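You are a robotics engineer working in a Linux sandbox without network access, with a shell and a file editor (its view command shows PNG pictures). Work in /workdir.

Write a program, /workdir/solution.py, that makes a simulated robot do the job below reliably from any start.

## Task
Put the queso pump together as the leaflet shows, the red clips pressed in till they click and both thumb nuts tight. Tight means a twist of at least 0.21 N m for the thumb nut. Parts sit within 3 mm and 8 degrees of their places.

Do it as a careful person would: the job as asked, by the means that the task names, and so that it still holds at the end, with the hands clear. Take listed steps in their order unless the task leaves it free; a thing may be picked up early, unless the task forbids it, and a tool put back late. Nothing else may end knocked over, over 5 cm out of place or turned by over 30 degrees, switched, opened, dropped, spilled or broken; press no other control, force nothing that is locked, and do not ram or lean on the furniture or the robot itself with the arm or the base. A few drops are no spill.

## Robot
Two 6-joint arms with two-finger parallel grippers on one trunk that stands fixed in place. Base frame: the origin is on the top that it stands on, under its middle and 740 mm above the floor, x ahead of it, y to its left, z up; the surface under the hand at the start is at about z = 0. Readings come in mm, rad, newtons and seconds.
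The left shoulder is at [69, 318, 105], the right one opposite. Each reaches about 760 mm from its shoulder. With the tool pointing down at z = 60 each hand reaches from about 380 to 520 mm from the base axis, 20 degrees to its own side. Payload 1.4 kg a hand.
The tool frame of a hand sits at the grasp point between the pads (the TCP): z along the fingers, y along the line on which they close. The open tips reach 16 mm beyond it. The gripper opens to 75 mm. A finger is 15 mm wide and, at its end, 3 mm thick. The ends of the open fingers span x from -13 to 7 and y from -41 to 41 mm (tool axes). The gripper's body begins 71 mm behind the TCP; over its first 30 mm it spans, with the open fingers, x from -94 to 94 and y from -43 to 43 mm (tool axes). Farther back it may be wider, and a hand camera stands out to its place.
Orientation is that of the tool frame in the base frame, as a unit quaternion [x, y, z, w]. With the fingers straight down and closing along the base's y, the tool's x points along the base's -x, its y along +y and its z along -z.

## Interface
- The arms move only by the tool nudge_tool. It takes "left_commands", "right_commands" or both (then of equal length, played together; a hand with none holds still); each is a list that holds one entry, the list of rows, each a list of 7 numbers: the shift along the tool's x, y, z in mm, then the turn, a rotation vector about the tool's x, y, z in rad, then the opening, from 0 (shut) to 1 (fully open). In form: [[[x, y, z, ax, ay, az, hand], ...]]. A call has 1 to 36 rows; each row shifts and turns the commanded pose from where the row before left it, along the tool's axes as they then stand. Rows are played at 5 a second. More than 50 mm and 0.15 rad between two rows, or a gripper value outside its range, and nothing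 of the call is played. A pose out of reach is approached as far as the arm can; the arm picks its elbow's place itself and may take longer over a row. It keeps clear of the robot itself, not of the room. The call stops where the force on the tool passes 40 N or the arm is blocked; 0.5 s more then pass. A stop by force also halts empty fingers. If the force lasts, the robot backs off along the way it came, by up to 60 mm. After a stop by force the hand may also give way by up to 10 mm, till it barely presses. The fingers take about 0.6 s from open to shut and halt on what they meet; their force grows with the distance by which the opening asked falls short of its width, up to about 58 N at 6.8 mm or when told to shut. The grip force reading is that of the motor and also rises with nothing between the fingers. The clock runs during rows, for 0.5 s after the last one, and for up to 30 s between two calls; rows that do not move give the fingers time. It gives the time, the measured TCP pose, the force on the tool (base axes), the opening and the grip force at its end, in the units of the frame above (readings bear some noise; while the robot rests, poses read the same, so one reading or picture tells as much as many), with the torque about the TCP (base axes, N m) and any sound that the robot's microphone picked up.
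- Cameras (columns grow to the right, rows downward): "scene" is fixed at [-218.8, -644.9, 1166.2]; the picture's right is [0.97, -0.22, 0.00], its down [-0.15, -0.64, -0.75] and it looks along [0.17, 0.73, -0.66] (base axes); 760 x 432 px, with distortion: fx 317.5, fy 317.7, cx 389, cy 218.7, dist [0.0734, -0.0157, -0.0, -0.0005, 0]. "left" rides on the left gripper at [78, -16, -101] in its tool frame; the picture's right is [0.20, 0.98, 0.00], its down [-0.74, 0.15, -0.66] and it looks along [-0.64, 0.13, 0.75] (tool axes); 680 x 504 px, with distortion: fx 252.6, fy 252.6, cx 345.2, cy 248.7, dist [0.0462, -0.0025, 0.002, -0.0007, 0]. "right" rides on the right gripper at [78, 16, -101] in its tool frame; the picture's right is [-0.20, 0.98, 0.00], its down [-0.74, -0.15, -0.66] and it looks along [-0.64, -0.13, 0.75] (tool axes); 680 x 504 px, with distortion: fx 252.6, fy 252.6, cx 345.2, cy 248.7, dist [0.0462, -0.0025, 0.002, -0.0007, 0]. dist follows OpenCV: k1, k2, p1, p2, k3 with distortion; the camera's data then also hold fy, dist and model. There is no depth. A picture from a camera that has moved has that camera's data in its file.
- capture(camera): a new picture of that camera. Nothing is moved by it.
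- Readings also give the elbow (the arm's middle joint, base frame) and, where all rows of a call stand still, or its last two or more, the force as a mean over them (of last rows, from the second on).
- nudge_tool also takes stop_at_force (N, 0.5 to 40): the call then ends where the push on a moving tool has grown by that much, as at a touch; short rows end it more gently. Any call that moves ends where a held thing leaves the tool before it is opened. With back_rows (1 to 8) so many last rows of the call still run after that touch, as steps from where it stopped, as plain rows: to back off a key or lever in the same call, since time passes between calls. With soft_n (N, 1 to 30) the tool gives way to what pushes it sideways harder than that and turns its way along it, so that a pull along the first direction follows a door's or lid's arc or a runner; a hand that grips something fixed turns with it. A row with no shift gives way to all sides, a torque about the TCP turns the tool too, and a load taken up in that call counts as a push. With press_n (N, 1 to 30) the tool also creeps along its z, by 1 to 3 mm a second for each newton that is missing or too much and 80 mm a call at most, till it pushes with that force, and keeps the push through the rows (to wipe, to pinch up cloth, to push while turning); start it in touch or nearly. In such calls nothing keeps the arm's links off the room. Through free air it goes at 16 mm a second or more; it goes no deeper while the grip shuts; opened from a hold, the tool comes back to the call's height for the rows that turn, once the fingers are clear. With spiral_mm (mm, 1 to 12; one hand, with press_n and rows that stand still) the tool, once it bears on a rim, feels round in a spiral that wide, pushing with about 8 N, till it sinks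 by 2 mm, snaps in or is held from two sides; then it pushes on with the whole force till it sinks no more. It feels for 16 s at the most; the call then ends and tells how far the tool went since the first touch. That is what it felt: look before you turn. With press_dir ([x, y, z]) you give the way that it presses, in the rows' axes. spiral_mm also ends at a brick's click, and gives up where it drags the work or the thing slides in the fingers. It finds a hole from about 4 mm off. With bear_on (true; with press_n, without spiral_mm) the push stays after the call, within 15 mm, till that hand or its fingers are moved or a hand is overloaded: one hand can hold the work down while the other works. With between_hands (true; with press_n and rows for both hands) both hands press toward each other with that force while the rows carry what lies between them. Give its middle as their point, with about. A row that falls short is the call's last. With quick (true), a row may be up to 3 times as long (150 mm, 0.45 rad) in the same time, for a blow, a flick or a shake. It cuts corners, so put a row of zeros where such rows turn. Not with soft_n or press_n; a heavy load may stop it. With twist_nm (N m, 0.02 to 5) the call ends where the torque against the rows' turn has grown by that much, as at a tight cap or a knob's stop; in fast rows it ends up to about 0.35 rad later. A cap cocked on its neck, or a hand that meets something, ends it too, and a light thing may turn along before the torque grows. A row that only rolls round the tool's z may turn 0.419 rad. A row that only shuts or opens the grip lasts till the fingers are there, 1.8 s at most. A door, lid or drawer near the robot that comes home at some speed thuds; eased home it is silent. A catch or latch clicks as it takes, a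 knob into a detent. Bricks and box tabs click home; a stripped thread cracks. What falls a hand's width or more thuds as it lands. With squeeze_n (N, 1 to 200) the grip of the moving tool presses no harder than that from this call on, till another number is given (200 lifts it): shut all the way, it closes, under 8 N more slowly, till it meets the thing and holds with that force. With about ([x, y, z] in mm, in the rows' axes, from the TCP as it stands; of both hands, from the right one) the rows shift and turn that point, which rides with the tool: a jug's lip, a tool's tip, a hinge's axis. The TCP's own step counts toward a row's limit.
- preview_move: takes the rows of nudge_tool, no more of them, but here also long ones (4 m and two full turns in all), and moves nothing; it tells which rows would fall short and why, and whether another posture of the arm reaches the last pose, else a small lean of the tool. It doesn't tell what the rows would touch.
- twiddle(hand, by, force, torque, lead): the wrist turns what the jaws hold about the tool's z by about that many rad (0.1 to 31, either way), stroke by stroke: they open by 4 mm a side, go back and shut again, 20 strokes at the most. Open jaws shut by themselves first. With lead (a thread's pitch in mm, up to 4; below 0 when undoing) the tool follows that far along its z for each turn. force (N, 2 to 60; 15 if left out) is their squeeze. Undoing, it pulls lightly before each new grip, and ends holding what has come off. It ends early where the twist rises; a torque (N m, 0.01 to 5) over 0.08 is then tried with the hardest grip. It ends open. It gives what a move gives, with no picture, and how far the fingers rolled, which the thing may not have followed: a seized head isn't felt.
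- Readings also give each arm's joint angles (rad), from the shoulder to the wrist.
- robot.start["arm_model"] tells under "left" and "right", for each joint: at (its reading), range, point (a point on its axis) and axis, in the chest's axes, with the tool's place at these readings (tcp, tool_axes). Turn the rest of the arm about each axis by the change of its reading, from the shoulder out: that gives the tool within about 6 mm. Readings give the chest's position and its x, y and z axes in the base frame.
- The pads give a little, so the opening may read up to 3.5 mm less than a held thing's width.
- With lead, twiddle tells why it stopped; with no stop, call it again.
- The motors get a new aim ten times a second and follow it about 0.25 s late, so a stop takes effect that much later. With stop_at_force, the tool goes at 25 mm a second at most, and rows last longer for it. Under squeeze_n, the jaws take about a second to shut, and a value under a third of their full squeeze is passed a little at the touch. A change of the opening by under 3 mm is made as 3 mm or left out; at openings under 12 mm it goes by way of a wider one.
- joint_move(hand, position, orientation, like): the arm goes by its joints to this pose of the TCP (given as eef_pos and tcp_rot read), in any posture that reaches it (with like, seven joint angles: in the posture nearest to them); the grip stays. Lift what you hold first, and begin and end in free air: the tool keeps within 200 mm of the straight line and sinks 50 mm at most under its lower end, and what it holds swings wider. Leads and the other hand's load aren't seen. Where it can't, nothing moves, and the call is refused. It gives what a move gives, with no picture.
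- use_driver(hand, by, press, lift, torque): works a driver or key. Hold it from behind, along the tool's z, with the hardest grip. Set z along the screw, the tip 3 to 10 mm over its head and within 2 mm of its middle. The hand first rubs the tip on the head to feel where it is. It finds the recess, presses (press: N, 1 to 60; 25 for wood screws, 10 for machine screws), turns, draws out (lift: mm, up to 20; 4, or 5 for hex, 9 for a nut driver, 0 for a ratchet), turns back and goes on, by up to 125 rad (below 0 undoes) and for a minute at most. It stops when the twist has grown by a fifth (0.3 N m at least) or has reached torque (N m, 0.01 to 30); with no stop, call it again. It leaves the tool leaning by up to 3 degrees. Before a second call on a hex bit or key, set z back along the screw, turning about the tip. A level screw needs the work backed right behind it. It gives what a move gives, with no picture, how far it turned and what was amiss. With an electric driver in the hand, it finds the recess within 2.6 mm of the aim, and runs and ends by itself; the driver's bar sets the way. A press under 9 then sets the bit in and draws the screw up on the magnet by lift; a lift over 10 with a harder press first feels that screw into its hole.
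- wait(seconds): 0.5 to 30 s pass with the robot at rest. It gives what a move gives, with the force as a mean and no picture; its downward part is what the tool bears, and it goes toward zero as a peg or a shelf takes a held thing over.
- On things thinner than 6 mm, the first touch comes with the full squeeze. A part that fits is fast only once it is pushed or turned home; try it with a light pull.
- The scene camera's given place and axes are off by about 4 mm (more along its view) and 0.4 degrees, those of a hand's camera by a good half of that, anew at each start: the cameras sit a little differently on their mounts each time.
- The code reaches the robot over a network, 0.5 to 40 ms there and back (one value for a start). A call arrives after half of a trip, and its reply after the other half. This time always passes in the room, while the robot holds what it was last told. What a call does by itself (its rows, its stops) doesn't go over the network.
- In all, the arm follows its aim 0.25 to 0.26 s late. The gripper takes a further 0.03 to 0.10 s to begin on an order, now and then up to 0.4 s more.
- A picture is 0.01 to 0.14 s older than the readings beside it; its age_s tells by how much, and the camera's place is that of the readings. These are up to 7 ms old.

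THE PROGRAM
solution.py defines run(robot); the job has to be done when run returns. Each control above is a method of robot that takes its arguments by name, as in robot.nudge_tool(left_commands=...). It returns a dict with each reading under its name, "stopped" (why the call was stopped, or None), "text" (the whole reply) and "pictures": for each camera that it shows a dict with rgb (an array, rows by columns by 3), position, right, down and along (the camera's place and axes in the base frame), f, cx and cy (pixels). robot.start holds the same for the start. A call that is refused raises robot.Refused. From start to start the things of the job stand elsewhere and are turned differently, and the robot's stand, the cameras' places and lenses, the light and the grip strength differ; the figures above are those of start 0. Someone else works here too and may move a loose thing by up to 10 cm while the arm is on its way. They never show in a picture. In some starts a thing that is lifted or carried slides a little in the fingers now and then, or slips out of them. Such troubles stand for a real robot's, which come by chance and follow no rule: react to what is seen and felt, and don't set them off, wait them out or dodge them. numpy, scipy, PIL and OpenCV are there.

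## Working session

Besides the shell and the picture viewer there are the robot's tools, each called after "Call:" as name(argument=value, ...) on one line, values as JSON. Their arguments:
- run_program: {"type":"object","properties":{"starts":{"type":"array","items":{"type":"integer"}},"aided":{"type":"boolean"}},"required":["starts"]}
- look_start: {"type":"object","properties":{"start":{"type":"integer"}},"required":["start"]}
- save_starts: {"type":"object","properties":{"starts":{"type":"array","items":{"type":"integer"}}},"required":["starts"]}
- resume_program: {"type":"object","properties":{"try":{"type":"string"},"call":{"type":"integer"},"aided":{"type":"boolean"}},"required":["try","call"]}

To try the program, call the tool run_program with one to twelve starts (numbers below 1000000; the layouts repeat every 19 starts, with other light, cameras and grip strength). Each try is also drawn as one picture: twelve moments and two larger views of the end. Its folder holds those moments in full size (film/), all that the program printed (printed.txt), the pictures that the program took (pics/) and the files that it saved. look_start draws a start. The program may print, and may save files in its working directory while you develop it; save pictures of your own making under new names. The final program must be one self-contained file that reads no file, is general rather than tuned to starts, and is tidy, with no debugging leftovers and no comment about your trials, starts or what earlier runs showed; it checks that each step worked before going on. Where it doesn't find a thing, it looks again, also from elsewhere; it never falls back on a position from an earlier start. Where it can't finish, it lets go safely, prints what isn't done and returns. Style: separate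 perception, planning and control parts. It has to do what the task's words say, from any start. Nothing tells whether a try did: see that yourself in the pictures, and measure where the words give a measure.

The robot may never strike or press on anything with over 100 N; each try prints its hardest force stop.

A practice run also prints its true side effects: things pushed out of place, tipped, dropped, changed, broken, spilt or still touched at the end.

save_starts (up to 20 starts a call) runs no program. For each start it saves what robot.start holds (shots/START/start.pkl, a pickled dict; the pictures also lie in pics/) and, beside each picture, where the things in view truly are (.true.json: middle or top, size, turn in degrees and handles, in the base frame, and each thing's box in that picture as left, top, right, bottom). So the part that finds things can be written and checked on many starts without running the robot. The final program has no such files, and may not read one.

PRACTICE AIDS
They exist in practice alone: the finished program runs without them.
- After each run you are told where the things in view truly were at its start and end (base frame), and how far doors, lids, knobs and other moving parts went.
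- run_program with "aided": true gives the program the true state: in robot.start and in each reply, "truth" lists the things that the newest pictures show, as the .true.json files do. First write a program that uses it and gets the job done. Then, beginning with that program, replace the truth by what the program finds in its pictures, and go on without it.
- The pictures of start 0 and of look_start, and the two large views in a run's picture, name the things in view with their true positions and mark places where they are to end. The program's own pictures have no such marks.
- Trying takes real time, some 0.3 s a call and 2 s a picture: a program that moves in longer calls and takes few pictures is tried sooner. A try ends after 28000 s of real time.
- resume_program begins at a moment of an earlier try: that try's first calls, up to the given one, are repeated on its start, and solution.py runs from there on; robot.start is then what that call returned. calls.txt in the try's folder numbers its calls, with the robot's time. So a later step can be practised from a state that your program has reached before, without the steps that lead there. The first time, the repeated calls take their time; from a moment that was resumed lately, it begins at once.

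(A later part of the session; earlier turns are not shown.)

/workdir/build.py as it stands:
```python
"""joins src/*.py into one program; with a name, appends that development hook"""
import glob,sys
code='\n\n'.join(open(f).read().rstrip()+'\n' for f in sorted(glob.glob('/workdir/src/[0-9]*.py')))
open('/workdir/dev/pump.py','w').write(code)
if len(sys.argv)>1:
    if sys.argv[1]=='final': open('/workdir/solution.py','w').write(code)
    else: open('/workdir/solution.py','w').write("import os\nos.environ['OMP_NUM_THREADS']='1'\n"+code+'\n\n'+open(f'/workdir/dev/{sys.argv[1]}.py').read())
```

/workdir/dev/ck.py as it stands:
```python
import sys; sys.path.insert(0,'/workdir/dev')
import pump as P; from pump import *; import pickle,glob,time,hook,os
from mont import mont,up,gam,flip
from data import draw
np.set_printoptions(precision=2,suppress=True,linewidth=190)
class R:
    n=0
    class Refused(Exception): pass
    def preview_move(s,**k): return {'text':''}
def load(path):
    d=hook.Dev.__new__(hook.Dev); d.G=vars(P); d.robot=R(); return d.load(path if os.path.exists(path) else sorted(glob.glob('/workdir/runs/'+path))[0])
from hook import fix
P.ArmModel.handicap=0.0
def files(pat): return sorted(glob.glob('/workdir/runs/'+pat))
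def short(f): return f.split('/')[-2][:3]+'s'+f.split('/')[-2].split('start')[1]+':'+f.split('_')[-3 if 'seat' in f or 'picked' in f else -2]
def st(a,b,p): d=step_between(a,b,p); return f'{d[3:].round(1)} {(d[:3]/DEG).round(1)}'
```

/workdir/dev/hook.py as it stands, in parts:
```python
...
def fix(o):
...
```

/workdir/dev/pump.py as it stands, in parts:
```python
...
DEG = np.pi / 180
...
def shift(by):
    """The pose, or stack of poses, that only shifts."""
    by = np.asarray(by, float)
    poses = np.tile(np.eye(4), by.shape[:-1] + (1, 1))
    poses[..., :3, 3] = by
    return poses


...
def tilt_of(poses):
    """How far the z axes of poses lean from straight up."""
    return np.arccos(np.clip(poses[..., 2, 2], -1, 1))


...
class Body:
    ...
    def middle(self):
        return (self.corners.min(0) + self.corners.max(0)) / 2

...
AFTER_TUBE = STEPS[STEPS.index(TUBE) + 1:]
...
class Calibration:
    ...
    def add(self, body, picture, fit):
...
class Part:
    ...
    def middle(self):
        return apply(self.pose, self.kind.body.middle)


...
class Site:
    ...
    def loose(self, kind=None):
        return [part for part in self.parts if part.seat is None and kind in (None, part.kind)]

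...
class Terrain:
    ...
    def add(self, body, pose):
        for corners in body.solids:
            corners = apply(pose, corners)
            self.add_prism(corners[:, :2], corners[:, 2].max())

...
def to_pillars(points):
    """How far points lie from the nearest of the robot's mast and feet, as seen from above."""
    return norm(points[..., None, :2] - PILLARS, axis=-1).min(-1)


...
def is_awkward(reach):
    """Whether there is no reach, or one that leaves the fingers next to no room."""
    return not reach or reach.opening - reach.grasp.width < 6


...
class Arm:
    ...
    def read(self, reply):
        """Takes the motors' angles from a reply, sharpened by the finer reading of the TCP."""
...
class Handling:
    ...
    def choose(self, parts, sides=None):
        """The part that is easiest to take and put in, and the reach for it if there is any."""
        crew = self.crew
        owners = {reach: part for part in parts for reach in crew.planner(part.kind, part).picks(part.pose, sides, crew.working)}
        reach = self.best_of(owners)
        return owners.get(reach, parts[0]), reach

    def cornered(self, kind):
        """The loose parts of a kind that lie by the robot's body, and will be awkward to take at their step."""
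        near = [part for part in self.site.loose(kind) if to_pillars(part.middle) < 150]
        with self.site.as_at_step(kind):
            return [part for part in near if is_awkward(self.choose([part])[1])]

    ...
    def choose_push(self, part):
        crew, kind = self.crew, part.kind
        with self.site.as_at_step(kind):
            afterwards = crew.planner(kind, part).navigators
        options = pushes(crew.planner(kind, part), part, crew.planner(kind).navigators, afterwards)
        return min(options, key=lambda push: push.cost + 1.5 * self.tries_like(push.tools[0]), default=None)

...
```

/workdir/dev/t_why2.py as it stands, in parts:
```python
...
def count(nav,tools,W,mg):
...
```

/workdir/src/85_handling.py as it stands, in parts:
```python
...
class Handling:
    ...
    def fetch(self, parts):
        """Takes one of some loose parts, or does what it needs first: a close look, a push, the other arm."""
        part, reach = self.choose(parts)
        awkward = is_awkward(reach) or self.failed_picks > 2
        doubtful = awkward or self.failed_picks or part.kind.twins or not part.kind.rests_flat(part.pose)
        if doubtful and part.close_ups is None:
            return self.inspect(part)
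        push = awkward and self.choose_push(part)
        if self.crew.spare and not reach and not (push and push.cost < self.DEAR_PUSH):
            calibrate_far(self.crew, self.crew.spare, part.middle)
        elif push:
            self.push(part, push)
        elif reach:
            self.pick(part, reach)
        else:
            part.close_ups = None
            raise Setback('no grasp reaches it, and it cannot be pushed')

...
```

Call:
resume_program(try="024_start207", call=637)

```text
start 207: the program ran to its end; ended at 2105 s after 718 calls; force stops 0; side effects: none; picture: runs/030_start207/film.png
truly, at the start (base frame, mm): pump housing middle [223.0, 336.0, 68.0], turned -2.0 degrees; bronze bush middle [404.0, 388.0, 17.0], turned -48.0 degrees; black rotor middle [400.0, 523.0, 29.0], turned 147.0 degrees; white roller middle [429.0, 330.0, 22.0], turned -129.0 degrees; white roller middle [231.0, 25.0, 22.0], turned 140.0 degrees; white roller middle [322.0, 34.0, 22.0], turned 10.0 degrees; blue retainer middle [181.0, 567.0, 22.0], turned -93.0 degrees; pump tube middle [330.0, 641.0, 19.0], turned -96.0 degrees; clear cover middle [411.0, 135.0, 35.0], turned -90.0 degrees; red tube clip middle [257.0, 148.0, 18.0], turned 96.0 degrees; thumb nut middle [258.0, 204.0, 21.0], turned 125.0 degrees; thumb nut middle [277.0, 79.0, 21.0], turned 118.0 degrees; brown prep board middle [436.0, 350.0, 6.0], turned -90.0 degrees; queso pump leaflet middle [603.0, 350.0, 145.0], turned -90.0 degrees; loose red shirt middle [272.0, -147.0, 44.0], its own corners (two of the hem, then the upper outer ends) [[177.0, -157.0, 5.0], [282.0, -128.0, 2.0], [192.0, -277.0, 12.0], [202.0, -88.0, 1.0]], the middle of its top edge [383.0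, -180.0, 5.0], 12% lying open; shirt board middle [352.0, -280.0, -324.0], turned -90.0 degrees
truly, at the end (base frame, mm): pump housing middle [220.0, 335.0, 68.0], turned -1.0 degrees; black rotor middle [220.0, 346.0, 76.0], turned 179.0 degrees; white roller middle [205.0, 361.0, 75.0], turned -102.0 degrees; white roller middle [204.0, 332.0, 75.0], turned -136.0 degrees; white roller middle [234.0, 331.0, 76.0], turned 94.0 degrees; blue retainer middle [219.0, 346.0, 95.0], turned -91.0 degrees; pump tube middle [220.0, 312.0, 75.0], turned -1.0 degrees; clear cover middle [220.0, 346.0, 108.0], turned -1.0 degrees; red tube clip middle [258.0, 268.0, 86.0], turned -1.0 degrees; red tube clip middle [179.0, 269.0, 84.0], turned -1.0 degrees; thumb nut middle [147.0, 347.0, 121.0], turned 80.0 degrees; thumb nut middle [291.0, 346.0, 124.0], turned 153.0 degrees; loose red shirt middle [272.0, -147.0, 44.0], its own corners (two of the hem, then the upper outer ends) [[177.0, -157.0, 5.0], [282.0, -128.0, 2.0], [192.0, -277.0, 12.0], [202.0, -88.0, 1.0]], the middle of its top edge [383.0, -180.0, 5.0], 12% lying open; shirt board middle [352.0, -280.0, -324.0], turned -90.0 degrees
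sim 2105s real 2933s cpu 9s calls 1355; [1355] done: the pump is together and both nuts are tight
```

```bash
cd /workdir; grep -n "outright" runs/030_start207/log.txt | awk 'NR<8||NR%8==0' | cut -c1-150; grep -c outright runs/030_start207/log.txt; tail -22 runs/030_start207/log.txt | cut -c1-170
```

```text
1:[638 1160s]   outright after 50 moved [-0.5  0.6 -0.4] heading [ 0.7 -0.8  1.  -1.   0.9  1. ]
7:[655 1183s]   outright after 15 moved [-0.1 -1.2  0.3] heading [ 1.   0.7 -1.   0.9  0.6  0.7]
12:[672 1204s]   outright after 16 moved [ 0.5 -0.1  0.3] heading [-1.  1. -1.  1.  1. -1.]
17:[689 1227s]   outright after 16 moved [ 0.7 -0.2  0.2] heading [-1.   0.6 -1.   1.   1.  -1. ]
22:[706 1250s]   outright after 16 moved [-1.  -0.5  0.1] heading [-1.  1. -1.  1.  1. -1.]
27:[723 1274s]   outright after 16 moved [-0.8 -0.6  0.2] heading [-1.  1. -1.  1.  1. -1.]
32:[740 1296s]   outright after 16 moved [ 0.1 -0.4  0.5] heading [-1.   0.7 -1.   1.   1.  -1. ]
37:[757 1318s]   outright after 16 moved [ 0.3 -1.2  0.2] heading [-1.   0.7 -1.   1.   1.  -1. ]
77:[893 1496s]   outright after 16 moved [-0.4 -0.1  0.4] heading [-1.  1. -1.  1.  1. -1.]
117:[1029 1675s]   outright after 16 moved [ 0.5 -1.1  0.3] heading [-1.  1. -1.  1.  1. -1.]
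157:[1165 1857s]   outright after 16 moved [0. 0. 0.] heading [-0.2  1.  -1.   1.   0.9 -0.4]
196:[1303 2035s]   outright after 16 moved [-0.3 -0.3  0.4] heading [-0.8  0.6 -1.   1.   0.8 -0.6]
43
[1300 2031s]   twist 0.14 span 15
[1303 2035s]   outright after 16 moved [-0.3 -0.3  0.4] heading [-0.8  0.6 -1.   1.   0.8 -0.6]
[1305 2038s]   twist 0.03 span 15
[1309 2043s]   twist 0.19 span 15
[1313 2048s]   twist 0.15 span 15
[1317 2054s]   twist 0.22 span 15
[1320 2057s]   outright after 16 moved [ 0.4 -0.3  1.5] heading [-1.   0.4 -1.   1.   1.  -1. ]
[1329 2065s]   twist 0.24 span 15
[1331 2068s]   tighten False
[1333 2070s]   twist 0.21 span 15
[1336 2074s]   outright after 15 moved [ 0.1 -0.1  0. ] heading [-1.   1.  -1.   0.8  1.  -1. ]
[1342 2080s]   twist 0.51 span 15
[1344 2082s]   tighten True
[1349 2088s]   housing 0.60/1941 [0. 0. 0.] [ 0. -0.  0.]deg
[1349 2088s]   housing 0.61/1385 [0. 0. 0.] [ 0. -0.  0.]deg
[1349 2088s]  at seat nut 0.83 [-2.6 -1.5  0.6] [ 0.3 -0.1  1.2]deg ['ov1', 'ov2']
[1353 2096s]   housing 0.71/1675 [0. 0. 1.] [ 0.3 -0.   0. ]deg
[1353 2096s]   housing 0.70/1401 [0. 0. 0.] [ 0. -0.  0.]deg
[1353 2096s]  at seat nut 0.81 [0.6 0.7 0.4] [-0.  -0.2  8. ]deg ['ov3', 'ov4', 'ov5', 'ov6']
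[1353 2096s] DONE nut
[1354 2098s]   outright after 13 moved [0.5 0.7 0.1] heading [-1.  -0.   0.8  0.7  0.8 -0.3]
[1355 2105s] !! done: the pump is together and both nuts are tight
```

```bash
cd /workdir/dev; cat > t_x.py <<'EOF'
from ck import *
import re
seen=set()
for f in files('0[12][0-9]_*/ck_*[0-9]_retainer.pkl')[::-1]:
    stt=int(f.split('start')[1].split('/')[0]); L=stt%19
    if sum(l==L for l,_ in seen)>=2: continue
    try: job=fix(load(f))
    except Exception as e: continue
    seen.add((L,stt)); site=job.site; crew=job.crew; h=job.handling; h.tried=[]
    for kind in AFTER_TUBE:
        for p in site.loose(kind):
            if to_pillars(p.middle)>=150: continue
            c=p in h.cornered(kind)
            out=f'L{L} {short(f)} {kind.name} {p.middle.round()} d{to_pillars(p.middle):.0f} tilt {tilt_of(p.pose)/DEG:.0f} arms {[a.side for a in crew.ready]} cornered {c}'
            if c:
                r=h.choose([p])[1]; t=time.time(); pu=h.choose_push(p)
                out+=f' now {r and (r.side,round(r.cost,1),r.opening-r.grasp.width)} push {pu and (pu.side,round(pu.cost,1),pu.shift.round())} {time.time()-t:.1f}s'
            print(out,flush=True)
EOF
OMP_NUM_THREADS=1 python3 t_x.py 2>&1 | sort -V | sed 's/np.float64//g'
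```

```text
L0 016s19:0298 clip [165. 249.  13.] d117 tilt 91 arms ['left'] cornered True now ('left', (14.9), (5.0)) push ('left', (1.1), array([ -28., -106.,    0.])) 3.3s
L0 024s209:0282 clip [165. 248.  13.] d117 tilt 91 arms ['left'] cornered True now ('left', (15.4), (5.0)) push ('left', (1.1), array([ -29., -106.,    0.])) 3.2s
L1 024s210:0271 clip [ 77. -53.   6.] d93 tilt 90 arms ['right', 'left'] cornered False
L2 016s21:0261 nut [132. 228.   8.] d102 tilt 0 arms ['left'] cornered True now None push ('left', (2.2), array([-21., -77.,   0.])) 8.1s
L2 024s211:0294 nut [132. 228.   8.] d102 tilt 0 arms ['left'] cornered True now ('left', (2.3), (7.0)) push ('left', (2.2), array([-21., -77.,   0.])) 7.6s
L3 016s22:0268 clip [166. 391.  17.] d140 tilt 90 arms ['left'] cornered False
L5 015s5:0292 nut [143. -39.  12.] d148 tilt 46 arms ['right', 'left'] cornered False
L8 015s8:0251 clip [184. 367.  16.] d141 tilt 90 arms ['left'] cornered False
L8 016s27:0268 clip [183. 367.  17.] d140 tilt 90 arms ['left'] cornered False
L9 016s28:0269 clip [204. 266.  17.] d148 tilt 90 arms ['left'] cornered False
L9 016s28:0269 nut [175. 395.  20.] d149 tilt 0 arms ['left'] cornered False
L10 016s29:0256 clip [141. 292.  11.] d82 tilt 77 arms ['left'] cornered True now None push ('left', (3.1), array([   6., -140.,    0.])) 4.2s
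L10 024s200:0274 clip [141. 291.  11.] d82 tilt 77 arms ['left', 'right'] cornered True now None push ('left', (3.1), array([   6., -140.,    0.])) 4.4s
L11 015s11:0330 nut [117. 236.   8.] d85 tilt 0 arms ['left'] cornered True now None push ('left', (2.6), array([  -1., -110.,    0.])) 4.7s
L11 024s201:0289 nut [113. 237.   8.] d82 tilt 0 arms ['left', 'right'] cornered True now None push ('right', (3.3), array([  -0., -110.,    0.])) 7.1s
L12 024s202:0404 clip [118. -62.   4.] d133 tilt 90 arms ['right', 'left'] cornered False
L13 016s32:0261 clip [146. 349.  13.] d99 tilt 73 arms ['left'] cornered True now None push ('left', (2.5), array([-37., 135.,   0.])) 4.8s
L13 024s203:0318 clip [146. 349.  13.] d99 tilt 73 arms ['left'] cornered True now None push ('left', (2.8), array([-29., 106.,   0.])) 5.9s
L14 016s33:0293 clip [191. 350.  16.] d140 tilt 90 arms ['left'] cornered True now ('left', (12.1), (12.0)) push ('left', (1.2), array([   2., -140.,    0.])) 5.6s
L14 024s204:0330 clip [193. 349.  17.] d141 tilt 90 arms ['left'] cornered True now ('left', (12.8), (7.0)) push ('left', (1.2), array([   2., -140.,    0.])) 6.2s
L15 015s15:0385 clip [182. 248.  16.] d133 tilt 90 arms ['left'] cornered False
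L15 024s205:0346 clip [182. 249.  16.] d132 tilt 90 arms ['left'] cornered False
L18 015s18:0286 clip [174. 359.  17.] d128 tilt 90 arms ['left'] cornered True now ('left', (11.4), (7.0)) push ('left', (0.7), array([-0., 80.,  0.])) 4.1s
L18 015s18:0286 nut [161. 220.  20.] d129 tilt 0 arms ['left'] cornered False
L18 024s208:0272 clip [174. 361.  17.] d129 tilt 90 arms ['left'] cornered True now ('left', (13.8), (5.0)) push ('left', (0.8), array([-0., 80.,  0.])) 5.2s
L18 024s208:0272 nut [161. 220.  20.] d129 tilt 0 arms ['left'] cornered False
```

```bash
cd /workdir; python3 - <<'EOF'
def sub(f,a,b,n=1):
    p='src/'+f; s=open(p).read(); assert s.count(a)>=1,(f,a); assert n!=1 or s.count(a)==1,(f,a,s.count(a)); open(p,'w').write(s.replace(a,b))
sub('85_handling.py',"awkward = is_awkward(reach) or self.failed_picks > 2","awkward = is_awkward(reach) or self.failed_picks > 2 or part in self.cornered(part.kind)")
EOF
cd runs; for f in 01[5-9]_*/log.txt 02[0-4]_*/log.txt; do grep -H -B2 -A3 "slipped in\|does not show between" $f | cut -c1-150 | grep -v "outright" ; done | sed 's/\/log.txt//' | head -150
```

```text
016_start27-[278 473s]  first_held 0.14/495 [ 1.   0.  -2.9] [-0.   0.5  0. ]deg w 12.7 ov65
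016_start27-[280 475s]  follow_held 0.13/471 0.17/437 None w 12.7 ov66
016_start27:[280 475s] !! tube: it does not show between the fingers
016_start27-[282 476s]  follow_held 0.13/472 0.12/410 None w 12.7 ov67
016_start27:[282 476s] !! tube: it does not show between the fingers
016_start27-[284 477s]  follow_held 0.12/469 0.11/424 None w 12.7 ov68
016_start27:[284 477s] !! tube: it does not show between the fingers
016_start27-[285 478s] places 56 left cost 3.4 seat None w 14/28 at [157. 483.  27.] lean 0
016_start27-[288 483s]  follow_held 0.16/447 0.13/461 None w 12.7 ov69
016_start27-[292 488s] choose tube left cost 0.4 seat 0 w 14/28 at [157. 482.  30.] lean 0
--
016_start27-[316 518s] places 3 left cost 0.2 seat 0 w 14/28 at [235. 384.  88.] lean 0
016_start27-[318 519s]   reply stopped in row 4 (left hand): the held thing left the tool; the commanded pose is now the measured one {}
016_start27:[318 519s] !! tube: it has slipped in the fingers
016_start27-[326 528s] hunt tube [219. 575. 109.] True [149. 571.  18.]
016_start27-[327 528s] choose tube left cost 0.8 seat 0 w 14/28 at [ 76. 524.  20.] lean 7
016_start27-[332 538s]  follow_part tube True 0.44/2496 0.81/1113 [149.4 570.9  17. ] tilt 6 ov77
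016_start28-[430 732s]  first_held 0.83/363 [-0.3  0.5  4. ] [-0.4  2.3 -0.5]deg w 31.0 ov105
016_start28-[431 735s]   reply stopped in row 5 (left hand): the held thing left the tool; the commanded pose is now the measured one {}
016_start28:[431 735s] !! clip: it has slipped in the fingers
016_start28-[440 746s] hunt clip [268. 565.  45.] True [252. 575.  16.]
016_start28-[440 746s] choose clip left cost 8.4 seat 0 w 32/44 at [235. 584.  31.] lean 40
016_start28-[445 755s]  follow_part clip False 0.63/1030 0.44/498 [251.6 575.   16.4] tilt 90 ov106
024_start209-[486 947s] places 3 left cost 0.3 seat 0 w 47/61 at [337. 353. 136.] lean 9
024_start209-[487 949s]   reply stopped in row 4 (left hand): the held thing left the tool; the commanded pose is now the measured one {}
024_start209:[487 949s] !! cover: it has slipped in the fingers
024_start209-[540 1076s] hunt cover [425. 191. 100.] False False
024_start209-[540 1076s] !! the cover is nowhere in view
024_start209-[541 1087s] !! not done: cover, nut
```

```bash
cd /workdir/runs; for d in 024_*; do echo "== $d"; grep "!!" $d/log.txt | cut -c1-130 | awk '{k=$0; sub(/^\[[^]]*\] !! /,"",k); if(k!=p) print $1,k; p=k}' | head -9; done
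```

```text
== 024_start200
[481 clip: the left arm was stopped: fell short
[629 clip: the right arm was stopped: fell short
[691 clip: the left arm was stopped: fell short
[691 the clip could not be put in
[692 not done: clip, cover, nut
== 024_start201
[397 clip: the right arm was stopped: fell short
[675 nut: the right arm was stopped: fell short
[802 done: the pump is together and both nuts are tight
== 024_start202
[69 bush: it is not where it was
[303 roller: the fingers stop 10 mm from their place
[532 clip: the fingers stop 5 mm from their place
[576 clip: it is not where it was
[929 done: the pump is together and both nuts are tight
== 024_start203
[126 roller: it is not where it was
[176 roller: the fingers stop 6 mm from their place
[541 cover: the fingers stop 14 mm from their place
[811 done: the pump is together and both nuts are tight
== 024_start204
[64 bush: it sticks 14 mm above its seat
[177 roller: it sticks 31 mm above its seat
[414 clip: the left arm was stopped: fell short
[780 done: the pump is together and both nuts are tight
== 024_start205
[159 roller: it is not where it was
[237 roller: the fingers stop 8 mm from their place
[301 retainer: it is not where it was
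[505 clip: the left arm was stopped: fell short
[567 clip: it sticks 12 mm above its seat
[735 nut: the fingers shut to 18 mm instead of 30
[914 nut: the left arm was stopped: fell short
[939 done: the pump is together and both nuts are tight
== 024_start206
[232 roller: the right arm was stopped: fell short
[696 nut: the fingers stop 7 mm from their place
[711 nut: the fingers stop 12 mm from their place
[725 nut: the fingers stop 8 mm from their place
[766 nut: the fingers stop 10 mm from their place
[800 nut: the grasp does not fit
[1032 the nut could not be put in
[1033 not done: nut
== 024_start207
[61 bush: it sticks 13 mm above its seat
[1379 nut: it is tight, but does not show on the cover
[1383 nut: the housing is not where it was
[1395 nut: the housing is not in view
[1563 the nut could not be put in
[1564 not done: nut
== 024_start208
[81 rotor: it is not where it was
[337 clip: the fingers stop 5 mm from their place
[468 clip: it is not where it was
[864 done: the pump is together and both nuts are tight
== 024_start209
[390 clip: the left arm was stopped: fell short
[487 cover: it has slipped in the fingers
[540 the cover is nowhere in view
[541 not done: cover, nut
== 024_start210
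[544 nut: the fingers stop 8 mm from their place
[810 done: the pump is together and both nuts are tight
== 024_start211
[644 nut: it is not where it was
[784 nut: the left arm was stopped: fell short
[909 nut: the left arm was stopped: stopped in row 11 (left hand): the force on the tool passed its limit at 48 N (the r
[994 nut: it is not where it was
[1054 the nut could not be put in
[1055 not done: nut
```

```bash
cd /workdir/runs; for x in "203 533 550" "202 293 312" "210 532 553" "205 228 246" "203 168 184"; do set -- $x; echo "== $1"; awk -F'[][ ]' -v a=$2 -v b=$3 '$2>=a && $2<=b' 024_start$1/log.txt | cut -c1-150; done
```

```text
== 203
[533 969s]   housing 0.83/1696 [-0.   0.   0.1] [ 0.  -0.1  0. ]deg
[533 969s]   housing 0.79/1548 [ 0.  -0.  -0.3] [-0.2 -0.  -0. ]deg
[533 969s]  at seat clip 0.79 [ 0.6  1.3 -2. ] [-0.7 -0.8  1.5]deg ['ov131', 'ov132']
[533 969s] DONE clip
[533 969s] choose cover left cost 0.8 seat 0 w 47/61 at [399. 139.  61.] lean 11
[535 973s]  follow_part cover True 0.64/1607 0.64/1608 [401.9 137.3  36.5] tilt 0 ov133
[535 973s] choose cover left cost 0.4 seat 0 w 47/61 at [399. 137.  62.] lean 10
[541 982s]  land miss [ 1.7 -5.4 12.5]
[541 982s] !! cover: the fingers stop 14 mm from their place
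[542 984s] choose cover left cost 1.2 seat 0 w 11/25 at [402. 138.  62.] lean 0
[546 988s]  follow_part cover True 0.51/2616 0.69/1220 [400.5 138.1  35.8] tilt 0 ov134
[546 988s] inspected cover ['ov135', 'ov136']
[546 988s] choose cover left cost 1.2 seat 0 w 11/25 at [401. 139.  62.] lean 0
[548 992s]  follow_part cover True 0.82/1062 0.81/1063 [401.2 138.8  36.3] tilt 0 ov137
[548 992s] choose cover left cost 0.9 seat 0 w 11/25 at [401. 140.  62.] lean 0
== 202
[294 557s]  follow_part roller True 0.91/337 0.97/176 [208.9  62.4  21.2] tilt 90 ov54
[294 557s] choose roller left cost 7.4 seat 0 w 19/31 at [213.  70.  31.] lean 40
[297 568s]  follow_part roller True 0.91/497 0.90/161 [208.9  62.4  21.2] tilt 90 ov55
[297 568s] choose roller left cost 7.1 seat 0 w 19/31 at [213.  70.  31.] lean 40
[303 581s]  land miss [ 2.5 -2.4  9. ]
[303 581s] !! roller: the fingers stop 10 mm from their place
[304 583s] choose roller right cost 8.4 seat 0 w 19/31 at [203.  51.  29.] lean 50
[310 593s]  follow_part roller True 0.84/480 0.83/242 [209.6  62.2  21.1] tilt 90 ov56
[310 593s] inspected roller ['ov57', 'ov58']
[310 593s] choose roller right cost 8.4 seat 0 w 19/31 at [203.  51.  29.] lean 50
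== 210
[532 1075s]   housing 0.78/201 [0. 0. 0.] [-0.  0.  0.]deg
[532 1075s]   housing 0.75/307 [ 0.2 -0.1 -0.1] [-0.2 -0.  -0.2]deg
[532 1075s]  at seat cover 0.77 [-0.3 -0.3 -1.4] [-0.   0.2 -0.3]deg ['ov126', 'ov127']
[532 1075s] DONE cover
[532 1075s] choose nut right cost 0.8 seat 0 w 30/44 at [463. -89.  34.] lean 10
[536 1082s]  follow_part nut True 0.94/502 0.93/251 [463.2 -85.9  20.8] tilt 0 ov128
[536 1082s] inspected nut ['ov129', 'ov130']
[536 1082s] choose nut right cost 0.8 seat 0 w 30/44 at [462. -89.  34.] lean 10
[538 1085s]  follow_part nut True 0.93/246 0.93/246 [463.  -85.8  20.7] tilt 0 ov131
[538 1085s] choose nut right cost 0.6 seat 0 w 30/44 at [462. -89.  34.] lean 10
[544 1095s]  land miss [-5.3 -0.8 -5.5]
[544 1095s] !! nut: the fingers stop 8 mm from their place
[545 1096s] choose nut right cost 0.9 seat 0 w 30/44 at [181. -17.  35.] lean 10
[551 1110s]  follow_part nut True 0.78/537 0.95/257 [180.3 -16.4  20.7] tilt 0 ov132
[551 1110s] inspected nut ['ov133', 'ov134']
[551 1110s] choose nut right cost 0.9 seat 0 w 30/44 at [179. -16.  35.] lean 10
[553 1113s]  follow_part nut True 0.89/239 0.89/238 [180.4 -16.7  20.7] tilt 0 ov135
[553 1113s] choose nut right cost 0.6 seat 0 w 30/44 at [179. -16.  35.] lean 10
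== 205
[229 428s]   housing 0.81/2344 [ 0.  -0.   0.6] [-0.  -0.1  0. ]deg
[229 428s]   housing 0.86/2717 [-0.2  0.4  0.3] [0.2 0.  0. ]deg
[229 428s]  at seat roller 0.81 [-1.4 -1.   0.3] [ 0.8 -0.5  1.5]deg ['ov39', 'ov40']
[229 428s] DONE roller
[229 428s] choose roller left cost 7.1 seat 0 w 19/31 at [129. 507.  19.] lean 40
[231 434s]  follow_part roller True 0.83/156 0.87/155 [137.4 505.6   9.7] tilt 87 ov41
[231 434s] choose roller left cost 6.5 seat 0 w 19/33 at [128. 506.  19.] lean 43
[237 445s]  land miss [-0.5  1.9  8.2]
[237 445s] !! roller: the fingers stop 8 mm from their place
[238 447s] choose roller left cost 6.8 seat 0 w 19/33 at [127. 507.  17.] lean 43
[243 456s]  follow_part roller True 0.67/497 0.73/261 [137.6 505.6   9.3] tilt 90 ov42
[243 456s] inspected roller ['ov43', 'ov44']
[243 456s] choose roller left cost 7.1 seat 0 w 19/31 at [127. 507.  17.] lean 40
[245 463s]  follow_part roller True 0.70/233 0.72/231 [139.7 506.    8.7] tilt 90 ov45
[245 463s] choose roller left cost 6.9 seat 0 w 19/31 at [130. 507.  17.] lean 40
== 203
[168 322s]   housing 0.84/2326 [0.1 0.2 0.3] [ 0.  -0.  -0.1]deg
[168 322s]   housing 0.84/2125 [ 0. -0.  0.] [-0.1 -0.  -0. ]deg
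[168 322s]  at seat roller 0.86 [-0.6  1.   0.8] [-0.4 -1.1 -0.1]deg ['ov27', 'ov28']
[168 322s] DONE roller
[168 322s] choose roller left cost 1.1 seat 0 w 19/33 at [410. 483.  35.] lean 10
[170 327s]  follow_part roller True 0.87/185 0.91/182 [409.7 483.3  21.7] tilt 0 ov29
[170 327s] choose roller left cost 0.8 seat 0 w 19/33 at [410. 482.  35.] lean 10
[176 336s]  land miss [2.9 2.3 4.8]
[176 336s] !! roller: the fingers stop 6 mm from their place
[177 338s] choose roller left cost 1.1 seat 0 w 19/33 at [409. 484.  35.] lean 10
[181 345s]  follow_part roller True 0.77/465 0.83/202 [410.9 483.5  22.3] tilt 0 ov30
[181 345s] inspected roller ['ov31', 'ov32']
[181 345s] choose roller left cost 1.1 seat 0 w 19/33 at [410. 484.  36.] lean 10
[183 353s]  follow_part roller True 0.89/179 0.90/179 [409.5 483.7  21.7] tilt 0 ov33
[183 353s] choose roller left cost 0.8 seat 0 w 19/33 at [409. 485.  35.] lean 10
```

```bash
cd /workdir; python3 build.py h_job; OMP_NUM_THREADS=1 python3 - <<'EOF'
import ast,builtins,re
src=open('/workdir/dev/pump.py').read(); tree=ast.parse(src)
# crude undefined-name check
import symtable
top=symtable.symtable(src,'p','exec'); G={s.get_name() for s in top.get_symbols() if s.is_assigned() or s.is_imported() or s.is_namespace()}
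def walk(t):
    for s in t.get_symbols():
        if s.is_global() and s.is_referenced() and s.get_name() not in G and not hasattr(builtins,s.get_name()): print('undefined',s.get_name(),'in',t.get_name())
    for c in t.get_children(): walk(c)
walk(top)
attrs={n.attr for n in ast.walk(tree) if isinstance(n,ast.Attribute)}
for a in ('last_seen','tight','MOST_MOVES'): print(a,a in attrs)
EOF
grep -n "def on_survey" -A3 dev/watch.py | head
```

```text
last_seen False
tight False
MOST_MOVES False
42:def on_survey(r,crew,*a):
43-    s.job.pictures=s.pictures; s.save(s.job,'survey'); site=crew.site; s.job.pictures=[]
44-    s.say('housing',place_of(site.housing).round(1),f'{yaw_of(site.housing)/DEG:.1f}','parts',[(p.kind.name,p.middle.round().tolist()) for p in site.parts])
45-s.wrap('survey',on_survey)
```

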